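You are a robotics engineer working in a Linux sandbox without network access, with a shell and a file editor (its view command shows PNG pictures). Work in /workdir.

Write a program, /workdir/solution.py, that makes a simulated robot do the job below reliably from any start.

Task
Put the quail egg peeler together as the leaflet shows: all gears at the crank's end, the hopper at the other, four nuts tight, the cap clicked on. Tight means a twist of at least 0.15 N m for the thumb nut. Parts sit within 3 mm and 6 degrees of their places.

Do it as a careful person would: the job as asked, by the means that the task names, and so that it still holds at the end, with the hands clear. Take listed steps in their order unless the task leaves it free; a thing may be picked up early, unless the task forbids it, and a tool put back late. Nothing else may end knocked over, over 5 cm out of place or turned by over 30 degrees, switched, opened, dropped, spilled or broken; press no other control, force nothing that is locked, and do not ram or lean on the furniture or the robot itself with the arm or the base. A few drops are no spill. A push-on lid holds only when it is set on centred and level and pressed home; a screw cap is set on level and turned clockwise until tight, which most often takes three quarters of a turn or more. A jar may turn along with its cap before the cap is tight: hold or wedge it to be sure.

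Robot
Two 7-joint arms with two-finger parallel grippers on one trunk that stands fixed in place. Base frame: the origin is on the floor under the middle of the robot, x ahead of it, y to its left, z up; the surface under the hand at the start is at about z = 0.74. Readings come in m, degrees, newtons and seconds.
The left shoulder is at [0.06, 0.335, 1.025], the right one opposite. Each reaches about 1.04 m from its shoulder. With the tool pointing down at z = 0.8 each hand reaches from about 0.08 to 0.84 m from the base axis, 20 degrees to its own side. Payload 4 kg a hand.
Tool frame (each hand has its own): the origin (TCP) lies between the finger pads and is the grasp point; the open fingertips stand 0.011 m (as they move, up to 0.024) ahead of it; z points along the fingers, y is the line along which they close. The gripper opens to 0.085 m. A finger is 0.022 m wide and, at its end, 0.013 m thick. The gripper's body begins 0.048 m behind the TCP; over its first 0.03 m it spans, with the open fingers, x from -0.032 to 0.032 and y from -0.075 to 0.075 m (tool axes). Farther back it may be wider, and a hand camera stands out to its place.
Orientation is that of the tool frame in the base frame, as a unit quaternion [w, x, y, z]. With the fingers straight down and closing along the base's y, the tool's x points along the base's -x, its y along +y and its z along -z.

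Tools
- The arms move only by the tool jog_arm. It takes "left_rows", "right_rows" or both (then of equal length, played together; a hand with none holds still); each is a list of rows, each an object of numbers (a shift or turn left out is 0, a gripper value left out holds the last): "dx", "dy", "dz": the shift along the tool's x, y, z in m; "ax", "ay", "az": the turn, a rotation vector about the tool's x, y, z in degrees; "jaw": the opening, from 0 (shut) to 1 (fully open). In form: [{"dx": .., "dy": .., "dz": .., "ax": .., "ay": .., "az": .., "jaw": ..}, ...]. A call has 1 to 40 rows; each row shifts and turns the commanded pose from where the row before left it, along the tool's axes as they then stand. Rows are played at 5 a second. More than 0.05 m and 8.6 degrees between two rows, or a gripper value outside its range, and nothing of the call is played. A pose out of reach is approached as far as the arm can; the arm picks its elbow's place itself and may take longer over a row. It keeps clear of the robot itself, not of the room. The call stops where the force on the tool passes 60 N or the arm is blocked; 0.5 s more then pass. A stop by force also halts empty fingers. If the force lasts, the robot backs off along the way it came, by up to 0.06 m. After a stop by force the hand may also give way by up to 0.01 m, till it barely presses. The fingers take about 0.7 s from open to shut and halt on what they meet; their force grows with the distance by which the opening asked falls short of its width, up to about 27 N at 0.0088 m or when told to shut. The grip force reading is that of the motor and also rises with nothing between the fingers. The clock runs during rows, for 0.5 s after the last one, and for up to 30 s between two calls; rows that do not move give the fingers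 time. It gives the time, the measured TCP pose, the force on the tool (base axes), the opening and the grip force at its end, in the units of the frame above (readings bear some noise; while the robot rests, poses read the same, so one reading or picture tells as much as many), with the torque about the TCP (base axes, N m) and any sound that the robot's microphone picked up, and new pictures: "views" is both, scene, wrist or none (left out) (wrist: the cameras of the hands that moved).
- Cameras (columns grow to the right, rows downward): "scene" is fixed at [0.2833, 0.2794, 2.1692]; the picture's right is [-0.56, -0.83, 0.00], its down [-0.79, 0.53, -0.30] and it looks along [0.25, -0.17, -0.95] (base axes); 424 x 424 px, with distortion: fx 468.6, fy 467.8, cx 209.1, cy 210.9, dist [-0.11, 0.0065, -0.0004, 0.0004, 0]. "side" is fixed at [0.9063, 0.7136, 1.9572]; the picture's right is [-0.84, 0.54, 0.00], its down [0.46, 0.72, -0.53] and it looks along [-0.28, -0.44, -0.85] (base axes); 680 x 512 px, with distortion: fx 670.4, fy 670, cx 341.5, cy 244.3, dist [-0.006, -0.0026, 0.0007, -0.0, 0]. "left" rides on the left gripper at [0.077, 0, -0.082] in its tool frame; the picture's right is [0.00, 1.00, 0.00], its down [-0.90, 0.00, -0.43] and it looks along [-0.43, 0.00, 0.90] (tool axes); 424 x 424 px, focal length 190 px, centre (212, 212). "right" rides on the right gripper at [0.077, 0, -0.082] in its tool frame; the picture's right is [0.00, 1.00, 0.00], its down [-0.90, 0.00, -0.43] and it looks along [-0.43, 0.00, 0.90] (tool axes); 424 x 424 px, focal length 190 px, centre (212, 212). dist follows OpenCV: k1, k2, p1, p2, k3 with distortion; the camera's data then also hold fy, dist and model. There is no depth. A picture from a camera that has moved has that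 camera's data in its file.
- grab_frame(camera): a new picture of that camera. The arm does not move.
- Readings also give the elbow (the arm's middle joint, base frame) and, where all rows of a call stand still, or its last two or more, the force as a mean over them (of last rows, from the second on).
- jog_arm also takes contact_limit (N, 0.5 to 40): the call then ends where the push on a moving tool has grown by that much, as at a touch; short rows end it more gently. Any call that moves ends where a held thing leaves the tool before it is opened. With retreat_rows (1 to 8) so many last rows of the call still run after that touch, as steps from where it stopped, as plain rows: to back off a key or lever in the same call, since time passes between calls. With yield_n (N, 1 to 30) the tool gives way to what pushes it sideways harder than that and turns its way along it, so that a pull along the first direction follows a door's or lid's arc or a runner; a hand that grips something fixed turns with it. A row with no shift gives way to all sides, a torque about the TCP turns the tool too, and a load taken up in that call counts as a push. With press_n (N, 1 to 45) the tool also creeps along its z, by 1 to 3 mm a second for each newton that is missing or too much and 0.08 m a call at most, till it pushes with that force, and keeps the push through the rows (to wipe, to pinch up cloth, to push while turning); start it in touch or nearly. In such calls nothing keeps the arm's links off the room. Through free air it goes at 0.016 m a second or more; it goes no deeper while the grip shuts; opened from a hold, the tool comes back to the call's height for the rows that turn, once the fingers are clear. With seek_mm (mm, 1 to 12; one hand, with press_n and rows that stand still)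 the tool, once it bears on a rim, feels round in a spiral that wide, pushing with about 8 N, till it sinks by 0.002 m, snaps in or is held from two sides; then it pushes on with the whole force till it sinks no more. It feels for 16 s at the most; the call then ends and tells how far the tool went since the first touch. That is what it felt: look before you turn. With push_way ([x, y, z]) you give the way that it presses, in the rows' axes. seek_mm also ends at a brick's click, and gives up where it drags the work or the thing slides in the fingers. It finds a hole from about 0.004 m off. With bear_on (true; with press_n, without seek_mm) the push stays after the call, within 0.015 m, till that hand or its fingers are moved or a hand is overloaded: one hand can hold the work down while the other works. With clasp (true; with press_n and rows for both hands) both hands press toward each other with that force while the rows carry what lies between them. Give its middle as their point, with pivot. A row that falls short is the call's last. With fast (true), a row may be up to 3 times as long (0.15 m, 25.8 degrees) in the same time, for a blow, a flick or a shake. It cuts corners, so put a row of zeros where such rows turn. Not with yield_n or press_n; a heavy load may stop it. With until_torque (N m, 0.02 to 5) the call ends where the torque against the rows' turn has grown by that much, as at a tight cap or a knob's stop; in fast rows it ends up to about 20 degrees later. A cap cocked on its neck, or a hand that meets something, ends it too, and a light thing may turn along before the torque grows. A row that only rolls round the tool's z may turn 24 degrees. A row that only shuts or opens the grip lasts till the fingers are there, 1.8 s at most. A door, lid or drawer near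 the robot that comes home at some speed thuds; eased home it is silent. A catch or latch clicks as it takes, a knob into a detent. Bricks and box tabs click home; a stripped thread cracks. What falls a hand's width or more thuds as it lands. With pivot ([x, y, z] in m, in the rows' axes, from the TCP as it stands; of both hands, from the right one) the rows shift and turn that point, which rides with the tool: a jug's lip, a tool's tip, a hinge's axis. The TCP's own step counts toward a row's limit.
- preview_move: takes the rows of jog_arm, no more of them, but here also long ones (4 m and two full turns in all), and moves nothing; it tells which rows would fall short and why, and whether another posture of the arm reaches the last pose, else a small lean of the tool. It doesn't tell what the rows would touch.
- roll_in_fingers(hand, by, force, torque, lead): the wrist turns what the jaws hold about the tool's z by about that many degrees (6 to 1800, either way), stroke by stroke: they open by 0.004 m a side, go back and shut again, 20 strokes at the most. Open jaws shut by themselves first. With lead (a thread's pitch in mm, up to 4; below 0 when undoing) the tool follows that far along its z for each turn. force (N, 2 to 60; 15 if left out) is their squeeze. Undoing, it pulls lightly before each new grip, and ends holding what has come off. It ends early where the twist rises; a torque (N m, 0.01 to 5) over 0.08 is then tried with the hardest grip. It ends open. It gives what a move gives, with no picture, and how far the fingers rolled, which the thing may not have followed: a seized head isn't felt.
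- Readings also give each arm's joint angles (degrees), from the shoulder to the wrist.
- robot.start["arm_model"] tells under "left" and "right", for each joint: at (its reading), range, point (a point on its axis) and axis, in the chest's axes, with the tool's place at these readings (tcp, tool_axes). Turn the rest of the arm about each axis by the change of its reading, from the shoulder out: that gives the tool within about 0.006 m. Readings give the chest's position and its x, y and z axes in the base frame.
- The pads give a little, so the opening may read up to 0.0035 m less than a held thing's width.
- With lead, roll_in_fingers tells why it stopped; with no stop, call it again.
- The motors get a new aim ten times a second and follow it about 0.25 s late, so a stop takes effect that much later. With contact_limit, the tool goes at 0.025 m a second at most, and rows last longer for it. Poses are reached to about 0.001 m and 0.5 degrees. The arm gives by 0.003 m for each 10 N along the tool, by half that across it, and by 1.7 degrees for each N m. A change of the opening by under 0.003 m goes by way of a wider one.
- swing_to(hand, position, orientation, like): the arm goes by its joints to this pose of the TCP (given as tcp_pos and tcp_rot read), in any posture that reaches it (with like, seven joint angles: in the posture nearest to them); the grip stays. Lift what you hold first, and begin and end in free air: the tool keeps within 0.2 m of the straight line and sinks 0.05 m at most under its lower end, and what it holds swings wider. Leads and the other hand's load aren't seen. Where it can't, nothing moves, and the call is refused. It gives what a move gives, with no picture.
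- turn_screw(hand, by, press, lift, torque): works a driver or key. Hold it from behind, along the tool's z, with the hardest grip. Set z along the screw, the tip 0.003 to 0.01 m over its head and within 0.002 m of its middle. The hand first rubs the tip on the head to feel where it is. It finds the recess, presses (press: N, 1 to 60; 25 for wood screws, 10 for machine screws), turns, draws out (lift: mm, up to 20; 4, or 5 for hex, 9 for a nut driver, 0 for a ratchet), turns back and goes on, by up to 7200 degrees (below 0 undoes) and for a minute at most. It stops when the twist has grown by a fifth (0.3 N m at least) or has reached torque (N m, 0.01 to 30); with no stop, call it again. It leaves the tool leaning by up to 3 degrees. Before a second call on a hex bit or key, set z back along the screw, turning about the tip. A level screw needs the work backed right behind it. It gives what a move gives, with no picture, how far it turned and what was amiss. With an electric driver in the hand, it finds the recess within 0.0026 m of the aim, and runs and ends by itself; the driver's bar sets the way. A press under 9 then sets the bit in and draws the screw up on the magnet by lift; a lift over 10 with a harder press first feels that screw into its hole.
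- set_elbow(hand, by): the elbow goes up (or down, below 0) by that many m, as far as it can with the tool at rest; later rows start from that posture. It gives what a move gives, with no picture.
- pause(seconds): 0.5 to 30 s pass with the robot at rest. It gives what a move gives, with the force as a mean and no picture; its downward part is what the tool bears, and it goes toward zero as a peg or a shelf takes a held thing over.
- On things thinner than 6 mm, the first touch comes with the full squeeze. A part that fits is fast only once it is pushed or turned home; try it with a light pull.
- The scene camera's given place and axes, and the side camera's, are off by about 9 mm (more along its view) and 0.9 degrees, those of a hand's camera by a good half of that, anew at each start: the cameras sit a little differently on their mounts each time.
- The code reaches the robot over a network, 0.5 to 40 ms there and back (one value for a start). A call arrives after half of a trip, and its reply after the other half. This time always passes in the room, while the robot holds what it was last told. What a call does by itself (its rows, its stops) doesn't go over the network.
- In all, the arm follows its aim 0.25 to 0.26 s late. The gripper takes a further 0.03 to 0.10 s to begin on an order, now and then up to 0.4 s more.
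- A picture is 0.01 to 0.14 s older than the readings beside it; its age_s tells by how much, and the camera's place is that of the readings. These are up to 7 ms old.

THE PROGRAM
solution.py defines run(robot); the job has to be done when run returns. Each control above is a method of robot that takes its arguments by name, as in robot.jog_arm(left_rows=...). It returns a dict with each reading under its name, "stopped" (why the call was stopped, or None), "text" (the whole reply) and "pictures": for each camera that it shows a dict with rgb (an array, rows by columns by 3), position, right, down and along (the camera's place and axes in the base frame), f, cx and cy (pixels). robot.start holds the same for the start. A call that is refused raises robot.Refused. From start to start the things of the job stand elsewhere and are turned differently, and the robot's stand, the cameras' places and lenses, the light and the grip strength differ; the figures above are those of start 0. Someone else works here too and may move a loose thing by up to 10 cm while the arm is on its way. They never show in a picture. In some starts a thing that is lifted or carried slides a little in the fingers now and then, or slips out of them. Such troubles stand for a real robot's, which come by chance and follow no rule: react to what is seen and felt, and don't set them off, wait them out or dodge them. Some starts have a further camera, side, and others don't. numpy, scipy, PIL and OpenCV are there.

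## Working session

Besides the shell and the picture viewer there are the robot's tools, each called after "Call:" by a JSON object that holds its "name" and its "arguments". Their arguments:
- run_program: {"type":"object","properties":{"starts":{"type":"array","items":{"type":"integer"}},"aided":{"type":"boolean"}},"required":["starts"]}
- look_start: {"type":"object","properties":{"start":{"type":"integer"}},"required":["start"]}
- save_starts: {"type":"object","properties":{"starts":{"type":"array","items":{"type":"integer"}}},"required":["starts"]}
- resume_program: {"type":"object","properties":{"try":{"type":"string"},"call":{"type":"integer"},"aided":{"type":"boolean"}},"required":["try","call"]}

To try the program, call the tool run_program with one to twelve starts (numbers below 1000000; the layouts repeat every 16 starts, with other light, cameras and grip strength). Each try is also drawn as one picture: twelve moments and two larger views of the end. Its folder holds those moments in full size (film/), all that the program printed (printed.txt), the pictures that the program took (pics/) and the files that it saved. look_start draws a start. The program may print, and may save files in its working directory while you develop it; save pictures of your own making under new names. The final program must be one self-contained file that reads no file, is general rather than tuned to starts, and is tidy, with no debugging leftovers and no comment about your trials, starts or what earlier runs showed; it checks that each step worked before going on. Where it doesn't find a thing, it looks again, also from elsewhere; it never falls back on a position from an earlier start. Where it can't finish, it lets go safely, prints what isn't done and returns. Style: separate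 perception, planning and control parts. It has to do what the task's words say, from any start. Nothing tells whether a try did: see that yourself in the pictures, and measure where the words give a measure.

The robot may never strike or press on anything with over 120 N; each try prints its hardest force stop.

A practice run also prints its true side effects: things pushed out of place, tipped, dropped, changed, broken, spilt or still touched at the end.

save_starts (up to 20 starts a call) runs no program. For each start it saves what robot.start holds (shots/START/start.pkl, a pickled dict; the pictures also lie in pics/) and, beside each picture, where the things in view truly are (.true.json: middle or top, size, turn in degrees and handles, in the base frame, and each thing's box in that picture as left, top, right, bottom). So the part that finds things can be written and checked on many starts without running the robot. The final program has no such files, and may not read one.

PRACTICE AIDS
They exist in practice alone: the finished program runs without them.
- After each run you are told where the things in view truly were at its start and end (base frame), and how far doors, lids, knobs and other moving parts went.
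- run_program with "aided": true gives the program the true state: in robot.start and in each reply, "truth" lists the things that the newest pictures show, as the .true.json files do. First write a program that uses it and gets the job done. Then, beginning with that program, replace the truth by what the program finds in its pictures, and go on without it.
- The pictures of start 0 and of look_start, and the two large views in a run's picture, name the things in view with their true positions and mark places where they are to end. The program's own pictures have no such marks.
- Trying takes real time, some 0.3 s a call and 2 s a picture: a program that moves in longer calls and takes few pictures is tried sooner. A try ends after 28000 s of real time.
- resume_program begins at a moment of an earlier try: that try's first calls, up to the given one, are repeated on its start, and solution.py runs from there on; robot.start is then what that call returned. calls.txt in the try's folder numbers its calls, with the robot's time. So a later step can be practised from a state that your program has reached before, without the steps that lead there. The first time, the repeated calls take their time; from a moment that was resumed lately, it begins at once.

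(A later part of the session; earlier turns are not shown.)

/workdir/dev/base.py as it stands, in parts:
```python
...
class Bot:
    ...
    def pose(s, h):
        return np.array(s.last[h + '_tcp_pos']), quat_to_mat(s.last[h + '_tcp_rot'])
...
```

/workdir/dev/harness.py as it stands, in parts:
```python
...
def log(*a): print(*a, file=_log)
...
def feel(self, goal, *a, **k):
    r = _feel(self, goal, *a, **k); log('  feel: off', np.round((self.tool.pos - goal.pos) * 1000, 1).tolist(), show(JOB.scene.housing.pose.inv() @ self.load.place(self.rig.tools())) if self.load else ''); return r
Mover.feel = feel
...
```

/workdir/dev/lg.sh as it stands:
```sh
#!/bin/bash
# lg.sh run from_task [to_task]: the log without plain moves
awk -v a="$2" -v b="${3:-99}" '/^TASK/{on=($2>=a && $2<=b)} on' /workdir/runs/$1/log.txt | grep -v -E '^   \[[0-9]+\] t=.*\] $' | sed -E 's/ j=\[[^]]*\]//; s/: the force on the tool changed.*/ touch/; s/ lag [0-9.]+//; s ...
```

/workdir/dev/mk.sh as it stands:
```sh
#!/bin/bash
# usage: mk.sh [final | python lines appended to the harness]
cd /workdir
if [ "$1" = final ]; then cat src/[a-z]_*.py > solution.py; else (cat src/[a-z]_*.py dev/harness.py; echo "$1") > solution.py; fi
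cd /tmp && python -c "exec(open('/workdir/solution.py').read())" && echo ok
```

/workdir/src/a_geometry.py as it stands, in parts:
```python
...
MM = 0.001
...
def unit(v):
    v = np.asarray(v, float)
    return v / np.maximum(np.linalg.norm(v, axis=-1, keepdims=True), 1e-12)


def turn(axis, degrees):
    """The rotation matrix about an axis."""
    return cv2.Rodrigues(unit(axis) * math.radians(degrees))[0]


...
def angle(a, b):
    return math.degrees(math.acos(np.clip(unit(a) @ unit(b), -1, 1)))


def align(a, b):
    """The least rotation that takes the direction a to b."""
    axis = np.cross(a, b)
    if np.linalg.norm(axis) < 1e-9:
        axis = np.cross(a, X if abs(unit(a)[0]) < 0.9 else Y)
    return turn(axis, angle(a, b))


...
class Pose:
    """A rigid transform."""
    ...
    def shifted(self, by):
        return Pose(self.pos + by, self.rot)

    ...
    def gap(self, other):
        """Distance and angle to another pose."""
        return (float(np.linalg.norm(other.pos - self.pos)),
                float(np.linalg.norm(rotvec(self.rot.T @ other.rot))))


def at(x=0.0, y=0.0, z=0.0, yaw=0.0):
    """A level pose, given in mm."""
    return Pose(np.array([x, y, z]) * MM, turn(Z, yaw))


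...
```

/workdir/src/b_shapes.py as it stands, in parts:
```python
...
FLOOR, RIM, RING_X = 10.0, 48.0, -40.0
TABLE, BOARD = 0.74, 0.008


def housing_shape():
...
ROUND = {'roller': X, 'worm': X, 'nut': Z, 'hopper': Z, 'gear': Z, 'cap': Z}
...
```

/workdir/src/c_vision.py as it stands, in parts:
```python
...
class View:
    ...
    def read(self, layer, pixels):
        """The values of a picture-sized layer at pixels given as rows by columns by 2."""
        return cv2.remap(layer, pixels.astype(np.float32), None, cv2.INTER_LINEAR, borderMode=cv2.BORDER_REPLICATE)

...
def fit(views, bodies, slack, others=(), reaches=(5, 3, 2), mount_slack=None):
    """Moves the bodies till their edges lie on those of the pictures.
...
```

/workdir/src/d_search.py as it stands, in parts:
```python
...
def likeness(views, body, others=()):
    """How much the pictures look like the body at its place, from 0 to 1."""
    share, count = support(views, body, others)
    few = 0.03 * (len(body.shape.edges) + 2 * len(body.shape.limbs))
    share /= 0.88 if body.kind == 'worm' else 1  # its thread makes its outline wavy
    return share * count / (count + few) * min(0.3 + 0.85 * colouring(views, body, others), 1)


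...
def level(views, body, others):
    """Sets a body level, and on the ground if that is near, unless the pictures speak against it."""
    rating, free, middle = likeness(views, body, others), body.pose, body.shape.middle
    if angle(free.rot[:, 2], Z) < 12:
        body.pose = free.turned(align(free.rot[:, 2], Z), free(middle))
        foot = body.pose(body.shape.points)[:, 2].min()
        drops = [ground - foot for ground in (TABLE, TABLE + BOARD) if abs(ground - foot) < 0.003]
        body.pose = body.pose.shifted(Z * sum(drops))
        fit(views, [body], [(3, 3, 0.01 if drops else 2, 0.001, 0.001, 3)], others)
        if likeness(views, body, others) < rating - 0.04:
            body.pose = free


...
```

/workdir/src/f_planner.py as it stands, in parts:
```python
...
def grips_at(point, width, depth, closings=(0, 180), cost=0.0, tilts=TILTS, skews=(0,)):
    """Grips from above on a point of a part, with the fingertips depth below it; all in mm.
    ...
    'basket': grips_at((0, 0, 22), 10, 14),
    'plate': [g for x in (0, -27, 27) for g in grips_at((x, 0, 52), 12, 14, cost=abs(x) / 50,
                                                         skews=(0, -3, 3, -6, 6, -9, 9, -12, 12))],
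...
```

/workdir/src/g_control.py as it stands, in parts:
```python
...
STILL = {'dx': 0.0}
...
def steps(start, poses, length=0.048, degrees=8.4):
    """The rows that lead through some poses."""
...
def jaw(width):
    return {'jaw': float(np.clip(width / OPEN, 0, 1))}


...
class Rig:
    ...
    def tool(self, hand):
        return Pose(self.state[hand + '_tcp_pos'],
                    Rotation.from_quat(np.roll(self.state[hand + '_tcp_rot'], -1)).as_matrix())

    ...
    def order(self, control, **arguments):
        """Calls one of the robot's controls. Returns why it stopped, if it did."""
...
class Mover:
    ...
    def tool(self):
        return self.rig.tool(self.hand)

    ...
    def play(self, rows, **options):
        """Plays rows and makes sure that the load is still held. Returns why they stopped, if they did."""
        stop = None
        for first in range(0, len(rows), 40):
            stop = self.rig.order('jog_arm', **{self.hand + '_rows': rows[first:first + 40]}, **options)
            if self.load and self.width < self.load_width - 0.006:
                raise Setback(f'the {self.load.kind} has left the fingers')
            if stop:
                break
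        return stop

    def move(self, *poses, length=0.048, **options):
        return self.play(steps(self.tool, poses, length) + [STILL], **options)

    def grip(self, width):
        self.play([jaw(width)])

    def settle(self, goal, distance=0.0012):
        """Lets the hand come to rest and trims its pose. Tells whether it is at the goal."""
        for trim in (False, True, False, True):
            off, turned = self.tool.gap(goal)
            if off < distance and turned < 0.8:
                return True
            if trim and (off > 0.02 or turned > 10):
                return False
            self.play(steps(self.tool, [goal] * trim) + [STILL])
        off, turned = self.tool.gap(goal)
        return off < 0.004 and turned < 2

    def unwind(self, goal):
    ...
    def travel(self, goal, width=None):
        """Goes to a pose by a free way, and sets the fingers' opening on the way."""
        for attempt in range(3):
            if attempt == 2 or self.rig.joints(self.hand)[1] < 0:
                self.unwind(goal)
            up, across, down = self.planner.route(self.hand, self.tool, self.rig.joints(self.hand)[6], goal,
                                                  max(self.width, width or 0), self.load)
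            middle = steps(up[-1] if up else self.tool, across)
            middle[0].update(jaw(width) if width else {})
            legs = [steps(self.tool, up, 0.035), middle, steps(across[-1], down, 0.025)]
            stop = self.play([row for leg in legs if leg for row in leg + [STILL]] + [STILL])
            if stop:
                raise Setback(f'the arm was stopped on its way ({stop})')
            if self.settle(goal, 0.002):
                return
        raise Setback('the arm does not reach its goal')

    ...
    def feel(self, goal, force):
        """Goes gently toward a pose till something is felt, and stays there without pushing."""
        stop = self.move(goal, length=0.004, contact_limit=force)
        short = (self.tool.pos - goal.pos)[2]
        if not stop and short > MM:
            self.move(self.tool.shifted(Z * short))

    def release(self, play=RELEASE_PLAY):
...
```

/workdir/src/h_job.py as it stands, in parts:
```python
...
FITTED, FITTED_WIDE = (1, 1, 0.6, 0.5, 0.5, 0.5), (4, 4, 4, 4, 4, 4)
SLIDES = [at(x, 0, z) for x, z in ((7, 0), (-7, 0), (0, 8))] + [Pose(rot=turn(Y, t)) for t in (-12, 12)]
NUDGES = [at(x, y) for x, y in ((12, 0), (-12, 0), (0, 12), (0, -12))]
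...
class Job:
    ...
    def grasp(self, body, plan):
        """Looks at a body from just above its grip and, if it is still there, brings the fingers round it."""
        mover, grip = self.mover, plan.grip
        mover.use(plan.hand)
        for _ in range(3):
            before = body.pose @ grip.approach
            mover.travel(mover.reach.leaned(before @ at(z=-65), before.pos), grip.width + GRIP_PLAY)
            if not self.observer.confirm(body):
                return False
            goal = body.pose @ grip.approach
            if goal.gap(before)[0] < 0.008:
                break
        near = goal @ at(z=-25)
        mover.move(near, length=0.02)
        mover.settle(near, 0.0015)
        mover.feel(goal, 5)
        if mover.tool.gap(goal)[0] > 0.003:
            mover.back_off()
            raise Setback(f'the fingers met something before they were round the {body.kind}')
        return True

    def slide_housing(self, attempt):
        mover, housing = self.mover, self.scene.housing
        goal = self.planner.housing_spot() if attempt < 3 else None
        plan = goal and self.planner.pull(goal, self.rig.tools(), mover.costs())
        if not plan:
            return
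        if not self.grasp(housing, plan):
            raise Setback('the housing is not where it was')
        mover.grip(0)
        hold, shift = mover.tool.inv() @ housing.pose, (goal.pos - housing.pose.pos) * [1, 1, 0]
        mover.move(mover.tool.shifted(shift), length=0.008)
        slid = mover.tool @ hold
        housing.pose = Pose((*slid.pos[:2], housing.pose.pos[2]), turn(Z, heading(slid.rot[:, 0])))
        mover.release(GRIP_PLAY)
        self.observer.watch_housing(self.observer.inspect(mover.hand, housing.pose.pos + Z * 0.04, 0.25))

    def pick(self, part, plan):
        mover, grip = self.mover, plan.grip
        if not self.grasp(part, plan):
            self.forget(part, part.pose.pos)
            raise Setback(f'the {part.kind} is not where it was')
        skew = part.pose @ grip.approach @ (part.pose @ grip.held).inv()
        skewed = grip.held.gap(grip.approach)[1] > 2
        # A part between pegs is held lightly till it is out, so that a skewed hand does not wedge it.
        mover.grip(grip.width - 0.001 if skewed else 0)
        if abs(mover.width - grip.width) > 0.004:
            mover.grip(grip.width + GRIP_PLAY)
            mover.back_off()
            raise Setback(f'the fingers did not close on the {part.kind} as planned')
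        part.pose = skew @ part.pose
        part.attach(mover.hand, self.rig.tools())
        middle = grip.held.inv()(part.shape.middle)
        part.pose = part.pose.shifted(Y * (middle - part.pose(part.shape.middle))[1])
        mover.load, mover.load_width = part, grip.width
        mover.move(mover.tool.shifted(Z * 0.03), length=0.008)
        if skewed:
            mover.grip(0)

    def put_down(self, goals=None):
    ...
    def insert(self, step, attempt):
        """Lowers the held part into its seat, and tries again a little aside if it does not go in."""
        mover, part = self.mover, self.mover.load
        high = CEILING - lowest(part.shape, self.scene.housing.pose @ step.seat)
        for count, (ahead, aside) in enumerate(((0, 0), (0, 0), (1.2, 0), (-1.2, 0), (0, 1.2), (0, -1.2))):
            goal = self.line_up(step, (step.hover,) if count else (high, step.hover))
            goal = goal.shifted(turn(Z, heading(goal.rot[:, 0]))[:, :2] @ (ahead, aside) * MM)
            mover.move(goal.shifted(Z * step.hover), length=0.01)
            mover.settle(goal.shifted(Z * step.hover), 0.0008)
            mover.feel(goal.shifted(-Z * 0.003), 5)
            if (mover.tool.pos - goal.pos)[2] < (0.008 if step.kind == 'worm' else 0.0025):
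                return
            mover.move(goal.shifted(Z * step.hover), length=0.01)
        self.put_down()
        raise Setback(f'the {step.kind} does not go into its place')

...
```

```bash
cd /workdir; ls runs | tail -30; ls dev; dev/lg.sh 014_start16 0 | head -120
```

```text
003_start0
004_start0
005_start0
006_start0
007_start0
008_start0
009_start0
010_start0
011_start0
012_start0
013_start1
013_start10
013_start11
013_start14
013_start15
013_start2
013_start3
013_start4
013_start5
013_start6
013_start7
013_start9
014_start13
014_start16
014_start2
014_start7
015_start16
base.py
cal0.py
cal_start0.pkl
colours.npy
dims.py
e1.py
e2.py
e3.py
fits13.pkl
found_1.pkl
found_10.pkl
found_11.pkl
found_14.pkl
found_15.pkl
found_2.pkl
found_3.pkl
found_4.pkl
found_5.pkl
found_6.pkl
found_7.pkl
found_9.pkl
harness.py
lg.sh
lib.py
meas.py
mk.sh
mont.py
mounts0.pkl
mounts13.pkl
scn.py
t1.py
t10.py
t11.py
t12.py
t13.py
t14.py
t15.py
t2.py
t3.py
t4.py
t5.py
t6.py
t7.py
t8.py
t9.py
x1.py
x2.py
x3.py
x4.py
x5.py
x6.py
x7.py
xbase.py
TASK 0 finding the parts () after call 0 t=0 wall 15:07:14
   [3] picture v001
   [7] picture v002
   [14] picture v003
   [18] picture v004
  search housing
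     0.71 [631.2,60.1,731.8] yaw -112.6 tilt [0,-0.3] true-fit [-2.1,-1.2,8.3] yaw -112.0 tilt 0
     0.25 [624.8,81.2,741.7] yaw -134.0 tilt [-2.0,-0.1] true-fit [8.7,-27.7,-2.0] yaw -112.0 tilt 0
   [22] picture v005
   [26] picture v006
   [30] picture v007
   [34] picture v008
  calibrate right [629.4,59.5,739.6] yaw -112.6 tilt [0,0] [0.85,0.9,0.9,0.89] mount [ 4.4  6.6 -4.3] [ 0.14 -0.46  0.1 ]
   [38] picture v009
   [42] picture v010
   [49] picture v011
   [53] picture v012
   [55] picture v013
   [57] picture v014
  calibrate left [628.0,58.3,740.7] yaw -112.7 tilt [-0.1,0.1] [0.86,0.91,0.91,0.88] mount [-0.6  2.8 -8.9] [0.22 0.33 0.16]
   [61] picture v015
   [65] picture v016
  search basket
     0.85 [582.4,375.0,748.4] yaw 90.0 tilt [-0.9,0.9] true-fit [0.3,0.7,-0.4] yaw -90.0 tilt 0
  search roller
     0.84 [632.6,-254.2,765.2] yaw -88.8 tilt [0.4,-5.5] true-fit [-0.6,0.2,0.8] yaw -89.0 tilt 11
     0.83 [678.9,-253.3,765.4] yaw -89.0 tilt [0.3,-6.8] true-fit [-1.0,0.3,0.6] yaw -89.0 tilt 11
  search hood
     0.86 [724.7,374.2,749.1] yaw -90.1 tilt [-0.6,-0.2] true-fit [0.4,1.4,-1.1] yaw -90.0 tilt 0
     0.49 [809.4,59.8,748.3] yaw 179.4 tilt [0.5,5.5] true-fit [-87.6,316.6,-0.2] yaw -90.0 tilt 0
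  search plate
     0.88 [778.6,-189.2,748.3] yaw 91.3 tilt [-0.1,-0.1] true-fit [-0.5,0.2,-0.3] yaw -89.0 tilt 0
     0.87 [781.7,-313.3,748.0] yaw 90.6 tilt [-0.1,-0.6] true-fit [-0.3,0.3,0] yaw -89.0 tilt 0
     0.50 [589.3,-248.4,752.2] yaw 91.0 tilt [1.9,-0.1] true-fit [188.8,60.5,-4.1] yaw -89.0 tilt 0
  search worm
     0.85 [723.8,-252.5,767.6] yaw -88.3 tilt [1.0,0] true-fit [0.1,0.5,-1.5] yaw -89.0 tilt 11
     0.30 [802.8,-275.0,761.4] yaw -88.7 tilt [0.6,0.1] true-fit [-78.9,23.0,4.6] yaw -89.0 tilt 11
  search bar
     0.94 [586.7,-254.9,754.8] yaw 91.2 tilt [-0.2,0] true-fit [-0.7,-0.1,1.2] yaw -89.0 tilt 0
     0.91 [541.4,-255.9,754.1] yaw 91.0 tilt [0,7.1] true-fit [0.1,-0.1,1.9] yaw -89.0 tilt 0
     0.40 [541.0,506.1,742.0] yaw -0.1 tilt [1.1,0.5] true-fit [1.0,-762.0,14.0] yaw -89.0 tilt 0
  search hopper
     0.69 [739.3,244.2,749.8] yaw -0.3 tilt [0.2,-0.4] true-fit [0.9,0.9,-2.2] yaw -90.0 tilt 0
     0.26 [833.9,-311.5,741.9] yaw -0.1 tilt [2.0,4.6] true-fit [-95.8,557.3,5.8] yaw -90.0 tilt 0
  search gear
     0.74 [639.1,244.0,748.9] yaw 7.2 tilt [-0.3,0.1] true-fit [0.9,0.9,-0.9] yaw -90.0 tilt 0
     0.25 [418.9,-213.2,748.8] yaw 0.3 tilt [-1.2,-3.6] true-fit [222.6,457.7,-0.8] yaw -90.0 tilt 0
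  search crank
     0.84 [444.1,421.2,749.6] yaw -44.9 tilt [-0.3,-0.1] true-fit [0.2,1.3,-1.7] yaw -45.0 tilt 0
     0.50 [853.5,-14.9,749.0] yaw -94.9 tilt [0.3,-1.0] true-fit [-389.0,444.9,-0.8] yaw -45.0 tilt 0
  search nut
     0.92 [454.9,-89.8,739.7] yaw 0.2 tilt [-0.7,-0.5] true-fit [-0.8,-0.2,0.3] yaw 12.0 tilt 0
     0.90 [451.0,-402.1,738.9] yaw -0.0 tilt [0.3,0.4] true-fit [43.9,115.1,9.1] yaw -89.0 tilt 0
     0.87 [495.0,-287.0,747.0] yaw -0.1 tilt [-0.4,0.7] true-fit [-0.1,0,1.0] yaw -89.0 tilt 0
     0.82 [474.3,-245.3,746.9] yaw -0.5 tilt [-0.2,0.5] true-fit [-0.4,-0.8,1.1] yaw -160.0 tilt 0
     0.62 [608.7,384.9,749.1] yaw -0.1 tilt [0.4,-0.8] true-fit [-154.6,-474.9,-9.1] yaw 12.0 tilt 0
  search cap
     0.74 [590.2,220.0,749.4] yaw 0.6 tilt [1.1,-2.1] 
  survey 
      housing [628.0,58.3,740.7] yaw -112.7 tilt [-0.1,0.1]
      board [634.4,-248.0,740.0] yaw 1.0 tilt [0,0]
      board [624.1,331.8,740.0] yaw -0.2 tilt [0,0]
      basket [582.6,375.2,748.0] yaw 90.0 tilt [0,0]
      roller [632.9,-254.9,762.2] yaw -88.9 tilt [0,0]
      roller [679.0,-253.3,764.8] yaw -89.1 tilt [0,0]
      hood [724.7,374.8,748.0] yaw -90.1 tilt [0,0]
      plate [778.7,-189.1,748.0] yaw 91.3 tilt [0,0]
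      plate [781.1,-313.2,748.0] yaw 90.7 tilt [0,0]
      worm [723.7,-252.3,767.6] yaw -88.6 tilt [0,0]
      bar [586.7,-254.9,754.9] yaw 91.1 tilt [0,0]
      bar [541.4,-255.9,754.1] yaw 91.0 tilt [0,7.1]
      hopper [739.3,244.2,749.8] yaw -0.3 tilt [0.2,-0.4]
      gear [639.3,244.0,748.0] yaw 8.9 tilt [0,0]
      crank [443.5,421.6,748.0] yaw -45.0 tilt [0,0]
      nut [454.9,-89.8,740.0] yaw 0.2 tilt [0,0]
      nut [451.7,-401.6,740.0] yaw -0.0 tilt [0,0]
      nut [495.5,-286.7,748.0] yaw -0.1 tilt [0,0]
      nut [474.8,-245.1,748.0] yaw -0.5 tilt [0,0]
      cap [589.1,219.2,748.0] yaw 0.7 tilt [0,0]
TASK 1 bringing the housing within reach () after call 65 t=110 wall 15:12:34
  pull [572.0,26.3,740.7] yaw -112.7 tilt [-0.1,0.1] left cost 0.6 grip [-50.0,56.0,52.0] tilt 0 skew 0
   [69] picture v017
  refit housing 0.81 n=438 [628.1,59.1,740.7] yaw -112.7 tilt [-0.1,0] moved [0.1,0.8,0] [0,0,0] true-fit [0.6,-0.3,-0.7] yaw -112.0 tilt 0
  feel: off [0.3,-0.1,0.5] 
   [79] picture v018
   [83] picture v019
  refit housing 0.86 n=1181 [575.8,33.3,740.6] yaw -113.1 tilt [0,0] moved [-0.1,0.5,-0.1] [0,0,-0.2] true-fit [1.1,0.5,-0.6] yaw -113.0 tilt 0
TASK 2 fitting the basket (0,) after call 83 t=167 wall 15:13:26
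  assignment [582.6,375.2,748.0] yaw 90.0 tilt [0,0] left cost 0.1 grip [0,0,32.0] tilt 0 skew 0
   [85] picture v020
  refit basket 0.84 n=134 [582.1,375.3,748.2] yaw 89.8 tilt [0,0] moved [-0.5,0.1,0.2] [0,0,-0.1] true-fit [0.9,0.7,-0.2] yaw -90.0 tilt 0
  feel: off [-0.4,-0.5,-0.5] 
   [91] picture v021
  refit housing 0.73 n=153 [575.6,33.5,740.7] yaw -113.1 tilt [0,0] moved [-0.2,0.2,0] [0,0,0] true-fit [1.3,0.3,-0.7] yaw -113.0 tilt 0
  refit basket 0.79 n=115 in hand moved [0,-0.4,-0.5] [0,-0.1,0] true-fit [0.7,0.4,-0.4] yaw -113.0 tilt 0
   [93] picture v022
  refit housing 0.79 n=357 [575.4,33.2,740.9] yaw -113.1 tilt [0,0] moved [-0.1,-0.3,0.2] [0,0,0] true-fit [1.4,0.6,-0.9] yaw -113.0 tilt 0
  refit basket 0.83 n=112 in hand moved [-0.4,0,0] [0,0,0] true-fit [0.4,0.6,-0.9] yaw -113.0 tilt 0
   [98] t=192.7 14 l [575.1,33.3,782.4] w=10.0 F=[0.7,0,-1.2] Tz=0.0 stopped in row 14 (left hand) touch
  feel: off [-0.7,0.4,2.9] [-0.1,-0.8,9.9] yaw -179.9 tilt [0,0]
   [101] picture v023
  refit housing 0.79 n=347 [575.3,33.0,740.7] yaw -113.1 tilt [0,0] moved [-0.1,-0.1,-0.2] [0,0,0] true-fit [1.6,0.7,-0.7] yaw -113.0 tilt 0
  refit basket 0.84 n=118 [-0.5,-1.3,9.8] yaw 180.0 tilt [-0.2,-0.1] moved [-0.4,-0.5,-0.2] [-0.2,-0.1,0] true-fit [1.7,1.0,-0.5] yaw -113.0 tilt 0
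TASK 3 fitting the plate (1,) after call 101 t=196 wall 15:14:17
  assignment [778.7,-189.1,748.0] yaw 91.3 tilt [0,0] right cost 9.0 grip [-29.0,0,64.0] tilt 10 skew 3
   [106] picture v024
  refit plate 0.88 n=95 [778.3,-188.9,748.0] yaw 91.2 tilt [0,0] moved [-0.4,0.2,0] [0,0,-0.1] true-fit [-0.3,-0.1,0] yaw -89.0 tilt 0
  feel: off [-1.6,0.3,-1.0] 
   [119] picture v025
  refit housing 0.79 n=448 [576.9,33.8,740.2] yaw -112.9 tilt [0,0] moved [1.6,0.8,-0.5] [0,0,0.2] true-fit [0,0,-0.2] yaw -113.0 tilt 0
  refit plate 0.75 n=72 in hand moved [0.3,0.3,0.2] [0.1,0.1,0] true-fit [0.3,-1.0,0] yaw -23.0 tilt 1
   [121] picture v026
  refit housing 0.85 n=854 [576.8,34.3,739.6] yaw -113.0 tilt [0,0] moved [-0.1,0.5,-0.6] [0,0,-0.1] true-fit [0,-0.5,0.4] yaw -113.0 tilt 0
  refit plate 0.76 n=72 in hand moved [0.3,0.2,-0.2] [0.1,0.1,-0.1] true-fit [-0.3,-0.8,-0.1] yaw -23.0 tilt 1
   [125] t=233.5 14 r [571.3,-56.6,850.0] w=12.2 F=[-2.2,1.6,0] Tz=0.02 stopped in row 5 (right hand) touch
  feel: off [0.7,-0.8,39.8] [85.1,0.5,47.0] yaw -90.1 tilt [-0.4,0.3]
   [128] picture v027
  refit housing 0.80 n=402 [576.5,34.7,739.4] yaw -113.0 tilt [-0.1,0] moved [-0.3,0.4,-0.1] [0,0,0] true-fit [0.4,-1.0,0.6] yaw -113.0 tilt 0
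  refit plate 0.76 n=73 in hand moved [-0.1,0.2,0] [0.1,0.1,0] true-fit [-0.5,-0.4,-0.3] yaw -23.0 tilt 1
   [130] t=242.7 14 r [570.1,-56.0,813.3] w=12.2 F=[-0.1,0.4,1.0] Tz=-0.01 stopped in row 14 (right hand) touch
```

View /workdir/start0/pics/000_side.png

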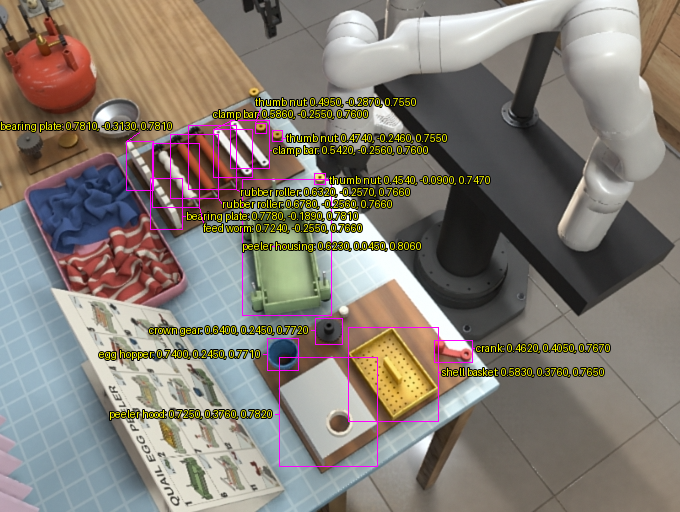

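```bash
cd /workdir; awk '/^TASK 4/{on=1} on' runs/014_start13/log.txt | cut -c1-260 | head -50; ls runs/014_start13 | head -80; cat dev/lib.py
```

```text
TASK 4 fitting the plate (2,) after call 107 t=223 wall 15:15:01
  assignment [820.7, -304.9, 748.0] yaw 89.7 tilt [-0.0, 0.0] right cost 14.2 grip [0.0, 0.0, 62.0] tilt 0 skew 9 0s
   [108] t=227.7 16 r [806.2, -305.6, 874.9] w=25.6 F=[0.2, 0.7, -0.7] Tz=-0.02 j=[-4, 68, -30, 27, 29, 79, 80] 
   [109] t=228.4 1 r [806.1, -305.5, 874.8] w=25.6 F=[-0.7, -0.2, -0.2] Tz=0.02 j=[-4, 68, -30, 27, 29, 79, 80] 
   [110] t=229.4 2 r [808.3, -305.2, 873.5] w=25.6 F=[0.5, 0.3, -0.8] Tz=0.01 j=[-3, 69, -29, 24, 29, 81, 81] 
   [111] picture v028 lag 0.7
  refit plate 0.82 n=122 [820.4, -305.2, 748.0] yaw 89.9 tilt [-0.0, -0.0] moved [-0.3, -0.3, 0.0] [-0.0, -0.0, 0.2] true-fit [-0.3, 0.2, -0.0] yaw -90.0 tilt 0 0.1s
   [112] t=230.6 3 r [815.7, -304.6, 835.8] w=25.6 F=[0.2, -0.5, 0.1] Tz=0.03 j=[-3, 72, -29, 24, 29, 78, 81] 
   [113] t=232.7 8 r [820.1, -304.9, 808.3] w=25.6 F=[-0.1, 0.1, -0.6] Tz=-0.01 j=[-3, 74, -29, 24, 29, 76, 82] 
  feel: off [1.4, 0.3, -2.1] 
   [114] t=233.7 1 r [817.9, -304.9, 808.4] w=14.8 F=[-4.5, -0.2, 0.7] Tz=-0.02 j=[-3, 74, -28, 24, 29, 76, 81] 
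   [115] t=234.9 5 r [818.5, -306.1, 822.0] w=11.8 F=[0.3, 1.0, -0.2] Tz=-0.01 j=[-3, 73, -28, 24, 29, 77, 82] stopped in row 4 (right hand): the held thing left the tool; the commanded pose is now the measured one
   [116] t=235.8 1 r [818.8, -306.1, 822.4] w=11.8 F=[-0.8, 0.0, 0.6] Tz=-0.03 j=[-3, 73, -28, 24, 29, 77, 82] 
PRINT While fitting the plate: there is no place to put the plate down.
PRINT While fitting the plate: there is no place to put the plate down.
PRINT While fitting the plate: there is no place to put the plate down.
PRINT While fitting the plate: there is no place to put the plate down.
PRINT While fitting the plate: there is no place to put the plate down.
PRINT While fitting the plate: there is no place to put the plate down.
PRINT Not done: fitting the plate, fitting the roller, fitting the worm, fitting the bar, fitting the nut, running a nut down, tightening a nut, fitting the hood, fitting the hopper, fitting the gear, fitting the crank, fitting the cap, checking the peeler
PRINT While clearing the hands: there is no place to put the plate down.
   [117] t=257.1 20 r [340.5, -528.6, 1033.7] w=11.8 F=[0.1, -0.1, -0.4] Tz=0.05 j=[-52, 7, -19, 102, 3, 72, 58] 
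   [118] t=257.9 1 r [340.6, -528.6, 1033.3] w=11.8 F=[-1.5, 0.2, -0.3] Tz=0.01 j=[-52, 7, -19, 102, 3, 72, 58] 
   [119] t=258.8 2 r [339.6, -530.6, 1030.0] w=11.8 F=[0.0, 0.1, -0.6] Tz=0.0 j=[-53, 7, -19, 102, 2, 71, 58] 
END t=259 wall 15:16:10
calls.txt
film.png
log.txt
printed.txt
solution.py
state_00.pkl
state_01.pkl
state_02.pkl
state_03.pkl
state_04.pkl
v001.pkl
v002.pkl
v003.pkl
v004.pkl
v005.pkl
v006.pkl
v007.pkl
v008.pkl
v009.pkl
v010.pkl
v011.pkl
v012.pkl
v013.pkl
v014.pkl
v015.pkl
v016.pkl
v017.pkl
v018.pkl
v019.pkl
v020.pkl
v021.pkl
v022.pkl
v023.pkl
v024.pkl
v025.pkl
v026.pkl
v027.pkl
v028.pkl
import glob, pickle, sys, os, time
from PIL import Image, ImageDraw
for f in sorted(glob.glob('/workdir/src/[a-z]_*.py')):
    exec(compile(open(f).read(), f, 'exec'), globals())
def quat(q): return Rotation.from_quat([q[1], q[2], q[3], q[0]]).as_matrix()
CAM_IN_TOOL = Pose([0.077, 0, -0.082], Rotation.from_matrix(np.array([[0, 1, 0], [-0.9025, 0, -0.4306], [-0.4306, 0, 0.9025]]).T).as_matrix())
def oldview(name, mounts):
    run, n = name.split('/'); p = pickle.load(open(glob.glob(f'/workdir/runs/{run}_*/{n}.pkl')[0], 'rb'))
    k = int(n.split('_')[1]); hand = 'left' if (k < 32 if run == '004' else k < 14) else 'right'
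    r = p['reply']
    if hand + '_tcp_pos' in r:
        tools = {hand: Pose(r[hand + '_tcp_pos'], quat(r[hand + '_tcp_rot']))}; w = {hand: max(r[hand + '_width'], 0)}
    else:
        u, _, vt = np.linalg.svd(np.c_[p['right'], p['down'], p['along']])
        tools = {hand: Pose(p['position'], u @ vt) @ CAM_IN_TOOL.inv()}; w = {hand: .085}
    v = View(p, hand, tools, w, mounts); v.name = name; v.rgb = p['rgb']; return v
def draw(view, bodies, others=(), s=4, crop=True, pad=15, edges=True):
    rgb = getattr(view, 'rgb', None)
    if rgb is None: rgb = view.image.clip(0, 255).astype(np.uint8)
    pts = []
    for b in bodies:
        t = Trace(view, b, list(bodies) + list(others))
        if not len(t): continue
        t.search(2); m, w, _ = t.errors(1.0)
        pts += [(p, n, mm, ww, r) for p, n, mm, ww, r in zip(t.pixels, t.normals, m, w, t.rim)]
    x0 = y0 = 0; x1 = y1 = 424
    if crop is True and pts:
        P = np.array([p[0] for p in pts]); x0, y0 = np.maximum(P.min(0) - pad, 0).astype(int); x1, y1 = np.minimum(P.max(0) + pad, 424).astype(int)
    elif isinstance(crop, tuple): x0, y0, x1, y1 = crop
    if s > 20: s = s / max(x1 - x0, y1 - y0)
    im = Image.fromarray(rgb[y0:y1, x0:x1]).resize((int((x1 - x0) * s), int((y1 - y0) * s)), Image.BICUBIC); d = ImageDraw.Draw(im)
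    for p, n, m, w, r in pts if edges else []:
        q = (p - [x0, y0] + .5) * s; t = np.array([n[1], -n[0]]) * max(2, s * .6)
        d.line([tuple(q - t), tuple(q + t)], fill=((255, 0, 255) if r else (0, 90, 255)) if w > .15 else (255, 0, 0))
    d.text((3, 3), getattr(view, 'name', ''), fill=(255, 255, 0))
    return im
def sheet(ims, cols, out='/workdir/v/a.png'):
    rows = [ims[i:i + cols] for i in range(0, len(ims), cols)]
    W = Image.new('RGB', (max(sum(i.width + 3 for i in r) for r in rows), sum(max(i.height for i in r) + 3 for r in rows))); y = 0
    for r in rows:
        x = 0
        for m in r: W.paste(m, (x, y)); x += m.width + 3
        y += max(i.height for i in r) + 3
    W.save(out)
def show(p): return f"{np.round(p.pos*1000,2).tolist()} yaw {heading(p.rot[:,0]):.2f} tilt {np.round(rotvec(align(Z,p.rot[:,2]))[:2],2).tolist()}"
def faces(views, body, others=()):
    """per solid and face: how far the pictures say that it lies farther out (mm)"""
    keys = {}; rows = []
    sh = body.shape
    for v in views:
        t = Trace(v, body, others)
        if not len(t): continue
        t.search(2.5); m, w, local = t.errors(1.0)
        rate = np.c_[t.normals, -(t.normals * local[:, :2]).sum(1) / local[:, 2]] * v.focal / local[:, 2:]
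        g = rate @ v.camera.rot.T @ body.place(v.tools).rot * MM
        for i in range(len(t)):
            k = t.solid[i]; C = sh.corners[k]; lo, hi = C.min(0), C.max(0); mid = (lo + hi) / 2; p = t.points[i]; e = []
            if len(C) == 24:
                a = sh.hulls[k][-2, :3]; ai = int(np.abs(a).argmax()); d = p - mid; d[ai] = 0
                e.append(((k, 'r', round(np.linalg.norm(d) / MM / 2) * 2 if np.linalg.norm(d) < .75 * (hi - lo)[ai - 1] / 2 else 'out'), g[i] @ unit(d)))
                if abs(t.tangents[i] @ a) < .5: s = p[ai] > mid[ai]; e.append(((k, 'xyz'[ai], round((hi if s else lo)[ai] / MM, 1)), g[i, ai]))
            else:
                for ai in range(3):
                    if abs(t.tangents[i, ai]) < .1: s = p[ai] > mid[ai]; e.append(((k, 'xyz'[ai], round((hi if s else lo)[ai] / MM, 1)), g[i, ai]))
            rows.append((e, m[i], w[i]))
            for kk, _ in e: keys.setdefault(kk, len(keys))
    A = np.zeros((len(rows), len(keys)))
    for i, (e, m, w) in enumerate(rows):
        for kk, c in e: A[i, keys[kk]] = c
    b = np.array([r[1] for r in rows]); w = np.array([r[2] for r in rows])
    N = A.T @ (A * w[:, None]) + np.eye(len(keys)) * .1; x = np.linalg.solve(N, A.T @ (w * b)); sd = np.sqrt(np.diag(np.linalg.inv(N)))
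    out = {}
    for kk, j in keys.items():
        if sd[j] < .5: out.setdefault(kk[0], []).append(f"{kk[1]}{kk[2]}:{x[j]:+.2f}")
    for k in sorted(out): print('  ', k, ' '.join(sorted(out[k])))
def names(run, pat): return [f"{run}/{os.path.basename(f)[:-4]}" for f in sorted(glob.glob(f'/workdir/runs/{run}_*/{pat}.pkl'))]
import json
KIND = {'peeler housing': 'housing', 'shell basket': 'basket', 'bearing plate': 'plate', 'clamp bar': 'bar', 'rubber roller': 'roller', 'feed worm': 'worm', 'peeler hood': 'hood', 'egg hopper': 'hopper', 'crown gear': 'gear', 'crank': 'crank', 'thumb nut': 'nut'}
def truth(k):
    seen = []
    for f in sorted(glob.glob(f'/workdir/shots/{k % 16}/pics/*.true.json')):
        t = json.load(open(f)); t = t if isinstance(t, list) else t['things']
        for e in t:
            if e['name'] in KIND and not any(e['name'] == o['name'] and np.allclose(e['centre'], o['centre'], atol=2e-3) for o in seen): seen.append(e)
    out = []
    for e in seen:
        kind = KIND[e['name']]; R = turn(Z, [v for kk, v in e.items() if 'turn' in kk or 'yaw' in kk][0])
        out.append(Body(kind, Pose(np.array(e['centre']) - R @ SHAPES[kind].middle, R)))
    return out
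def loadview(f, mounts):
    p = pickle.load(open(f, 'rb'))
    v = View(p, p['hand'], {h: Pose(*t) for h, t in p['tools'].items()}, p['widths'], mounts); v.rgb = p['rgb']; v.name = '/'.join(f.split('/')[-2:])[:-4]; return v
def loadviews(run, pat, mounts): return [loadview(f, mounts) for f in sorted(glob.glob(f'/workdir/runs/{run}/{pat}.pkl'))]
```

```bash
cd /workdir; python - <<'E'
import re
def sub(f, a, b):
    s = open(f).read(); assert s.count(a) == 1, (f, a, s.count(a)); open(f, 'w').write(s.replace(a, b))
sub('src/f_planner.py', "grips_at((x, 0, 52), 12, 14, cost", "grips_at((x, 0, 53), 12, 10.5, cost")
sub('src/b_shapes.py', "TABLE, BOARD = 0.74, 0.008\n", "TABLE, BOARD = 0.74, 0.008\nRACK = {'roller': 0.0038, 'worm': 0.0038, 'bar': 0.008}  # how high over its board the rack holds them\n")
sub('src/d_search.py', '''    rating, free, middle = likeness(views, body, others), body.pose, body.shape.middle
    if angle(free.rot[:, 2], Z) < 12:
        body.pose = free.turned(align(free.rot[:, 2], Z), free(middle))
        foot = body.pose(body.shape.points)[:, 2].min()
        drops = [ground - foot for ground in (TABLE, TABLE + BOARD) if abs(ground - foot) < 0.003]
        body.pose = body.pose.shifted(Z * sum(drops))
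        fit(views, [body], [(3, 3, 0.01 if drops else 2, 0.001, 0.001, 3)], others)
        if likeness(views, body, others) < rating - 0.04:
            body.pose = free
''', '''    if ROUND.get(body.kind) is X:
        axis = body.pose.rot[:, 0]
        across = unit(np.cross(Z, axis))
        body.pose = Pose(body.pose.pos, np.c_[axis, across, np.cross(axis, across)])
    rating, free, middle = likeness(views, body, others), body.pose, body.shape.middle
    if angle(free.rot[:, 2], Z) < 12:
        body.pose = free.turned(align(free.rot[:, 2], Z), free(middle))
        foot = body.pose(body.shape.points)[:, 2].min()
        drop = min((TABLE + h - foot for h in (0, BOARD, BOARD + RACK.get(body.kind, 0))), key=abs)
        grounded = abs(drop) < 0.0035
        body.pose = body.pose.shifted(Z * drop * grounded)
        fit(views, [body], [(3, 3, 0.01 if grounded else 2, 0.001, 0.001, 3)], others)
        if likeness(views, body, others) < rating - (0.04 if body.kind in ('nut', 'cap', 'crank') else 0.12):
            body.pose = free
''')
sub('src/g_control.py', '''            if self.load and self.width < self.load_width - 0.006:
                raise Setback''', '''            if self.load and 'left the tool' in (stop or ''):
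                self.rig.order('jog_arm', **{self.hand + '_rows': [jaw(0)]})
            if self.load and self.width < self.load_width - 0.006:
                raise Setback''')
sub('src/g_control.py', '''        """Lets the hand come to rest and trims its pose. Tells whether it is at the goal."""
        for trim in (False, True, False, True):
            off, turned = self.tool.gap(goal)
            if off < distance and turned < 0.8:
                return True
            if trim and (off > 0.02 or turned > 10):
                return False
            self.play(steps(self.tool, [goal] * trim) + [STILL])
        off, turned = self.tool.gap(goal)
        return off < 0.004 and turned < 2
''', '''        """Trims the hand's pose. Tells whether it is at the goal."""
        for _ in range(2):
            off, turned = self.tool.gap(goal)
            if (off < distance and turned < 1) or off > 0.02 or turned > 10:
                break
            self.move(goal)
        off, turned = self.tool.gap(goal)
        return off < distance + 0.003 and turned < 2
''')
sub('src/g_control.py', "def settle(self, goal, distance=0.0012):", "def settle(self, goal, distance):")
sub('src/g_control.py', "if self.settle(goal, 0.002):", "if self.settle(goal, 0.006):")
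sub('src/g_control.py', '''        """Goes gently toward a pose till something is felt, and stays there without pushing."""
        stop = self.move(goal, length=0.004, contact_limit=force)
        short = (self.tool.pos - goal.pos)[2]
        if not stop and short > MM:
            self.move(self.tool.shifted(Z * short))
''', '''        """Goes gently toward a pose. Tells whether something was felt on the way."""
        return bool(self.move(goal, length=0.004, contact_limit=force))

    def seek(self):
        """Presses the load down and feels round for the opening on whose rim it stands."""
        self.play([STILL] * 2, press_n=8, seek_mm=3, push_way=(-self.tool.rot[2]).tolist())
''')
sub('src/h_job.py', '''        mover.feel(goal, 5)
        if mover.tool.gap(goal)[0] > 0.003:''', '''        if mover.feel(goal, 5) and mover.tool.gap(goal)[0] > 0.003:''')
sub('src/h_job.py', '''        skewed = grip.held.gap(grip.approach)[1] > 2
        # A part between pegs is held lightly till it is out, so that a skewed hand does not wedge it.
        mover.grip(grip.width - 0.001 if skewed else 0)
''', '''        mover.grip(0)
''')
sub('src/h_job.py', '''        if skewed:
            mover.grip(0)
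''', '')
sub('src/h_job.py', "SLIDES = [at(x, 0, z) for x, z in ((7, 0), (-7, 0), (0, 8))] + [Pose(rot=turn(Y, t)) for t in (-12, 12)]",
 "SLIDES = [at(x, 0, z) for x, z in ((7, 0), (-7, 0), (0, 8), (0, 15))] + [Pose(rot=turn(Y, t)) for t in (-12, 12)]")
sub('src/h_job.py', '''            if (mover.tool.pos - goal.pos)[2] < (0.008 if step.kind == 'worm' else 0.0025):
                return
''', '''            enough = goal.pos[2] + (0.008 if step.kind == 'worm' else 0.0025)
            if mover.tool.pos[2] > enough:
                mover.seek()
            if mover.tool.pos[2] < enough:
                return
''')
sub('dev/harness.py', "log('  feel: off',", "log('  feel:', r, 'off',")
E
grep -n "push_way\|seek" src/*.py; sed -n 105,118p runs/014_start13/calls.txt | cut -c1-150; dev/mk.sh "RESUME = ('014_start13', 4, 107); STOP = 10"
```

```text
src/g_control.py:171:    def seek(self):
src/g_control.py:173:        self.play([STILL] * 2, press_n=8, seek_mm=3, push_way=(-self.tool.rot[2]).tolist())
src/h_job.py:358:                mover.seek()
105 221.2 s jog_arm
106 223.2 s jog_arm
107 223.2 s grab_frame
108 227.7 s jog_arm
109 228.4 s jog_arm
110 229.4 s jog_arm
111 229.4 s grab_frame
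112 230.6 s jog_arm
113 232.7 s jog_arm
114 233.7 s jog_arm
115 234.9 s jog_arm
116 235.8 s jog_arm
117 257.1 s jog_arm
118 257.9 s jog_arm
ok
```

Call:
{"name": "resume_program", "arguments": {"try": "014_start13", "call": 107, "aided": true}}

```text
start 13: the program ran to its end; ended at 408 s after 103 calls; force stops 0; side effects: none; picture: runs/016_start13/film.png
truly, at the start (base frame, m): peeler housing middle [0.647, 0.041, 0.806], turned 10.0 degrees; shell basket middle [0.633, 0.376, 0.765], turned -90.0 degrees; bearing plate middle [0.82, -0.181, 0.781], turned -90.0 degrees; clamp bar middle [0.583, -0.243, 0.76], turned -90.0 degrees; bearing plate middle [0.82, -0.305, 0.781], turned -90.0 degrees; clamp bar middle [0.627, -0.243, 0.76], turned -90.0 degrees; rubber roller middle [0.673, -0.246, 0.766], turned -90.0 degrees; rubber roller middle [0.719, -0.246, 0.766], turned -90.0 degrees; feed worm middle [0.765, -0.246, 0.766], turned -90.0 degrees; peeler hood middle [0.775, 0.376, 0.782], turned -90.0 degrees; egg hopper middle [0.818, 0.226, 0.771], turned -173.0 degrees; crown gear middle [0.646, 0.255, 0.772], turned -11.0 degrees; crank middle [0.489, 0.377, 0.759], turned -100.0 degrees; thumb nut middle [0.584, -0.091, 0.747], turned -115.0 degrees; thumb nut middle [0.489, -0.215, 0.747], turned 171.0 degrees; thumb nut middle [0.488, -0.303, 0.747], turned 14.0 degrees
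truly, at the end (base frame, m): peeler housing middle [0.637, 0.018, 0.806], turned 11.0 degrees; shell basket middle [0.621, 0.016, 0.767], turned -169.0 degrees; bearing plate middle [0.706, 0.032, 0.783], turned -79.0 degrees; clamp bar middle [0.706, 0.031, 0.82], turned -79.0 degrees; bearing plate middle [0.538, -0.002, 0.783], turned -79.0 degrees; clamp bar middle [0.539, -0.002, 0.82], turned -79.0 degrees; rubber roller middle [0.623, 0.043, 0.798], turned 11.0 degrees; rubber roller middle [0.633, -0.011, 0.798], turned 11.0 degrees; feed worm middle [0.626, 0.016, 0.806], turned 11.0 degrees; peeler hood middle [0.775, 0.376, 0.782], turned -90.0 degrees; egg hopper middle [0.818, 0.226, 0.771], turned -173.0 degrees; crown gear middle [0.646, 0.255, 0.772], turned -11.0 degrees; crank middle [0.489, 0.377, 0.759], turned -100.0 degrees; thumb nut middle [0.584, -0.091, 0.747], turned -115.0 degrees; thumb nut middle [0.489, -0.215, 0.747], turned 171.0 degrees; thumb nut middle [0.488, -0.303, 0.747], turned 14.0 degrees
The peeler is put together.
```

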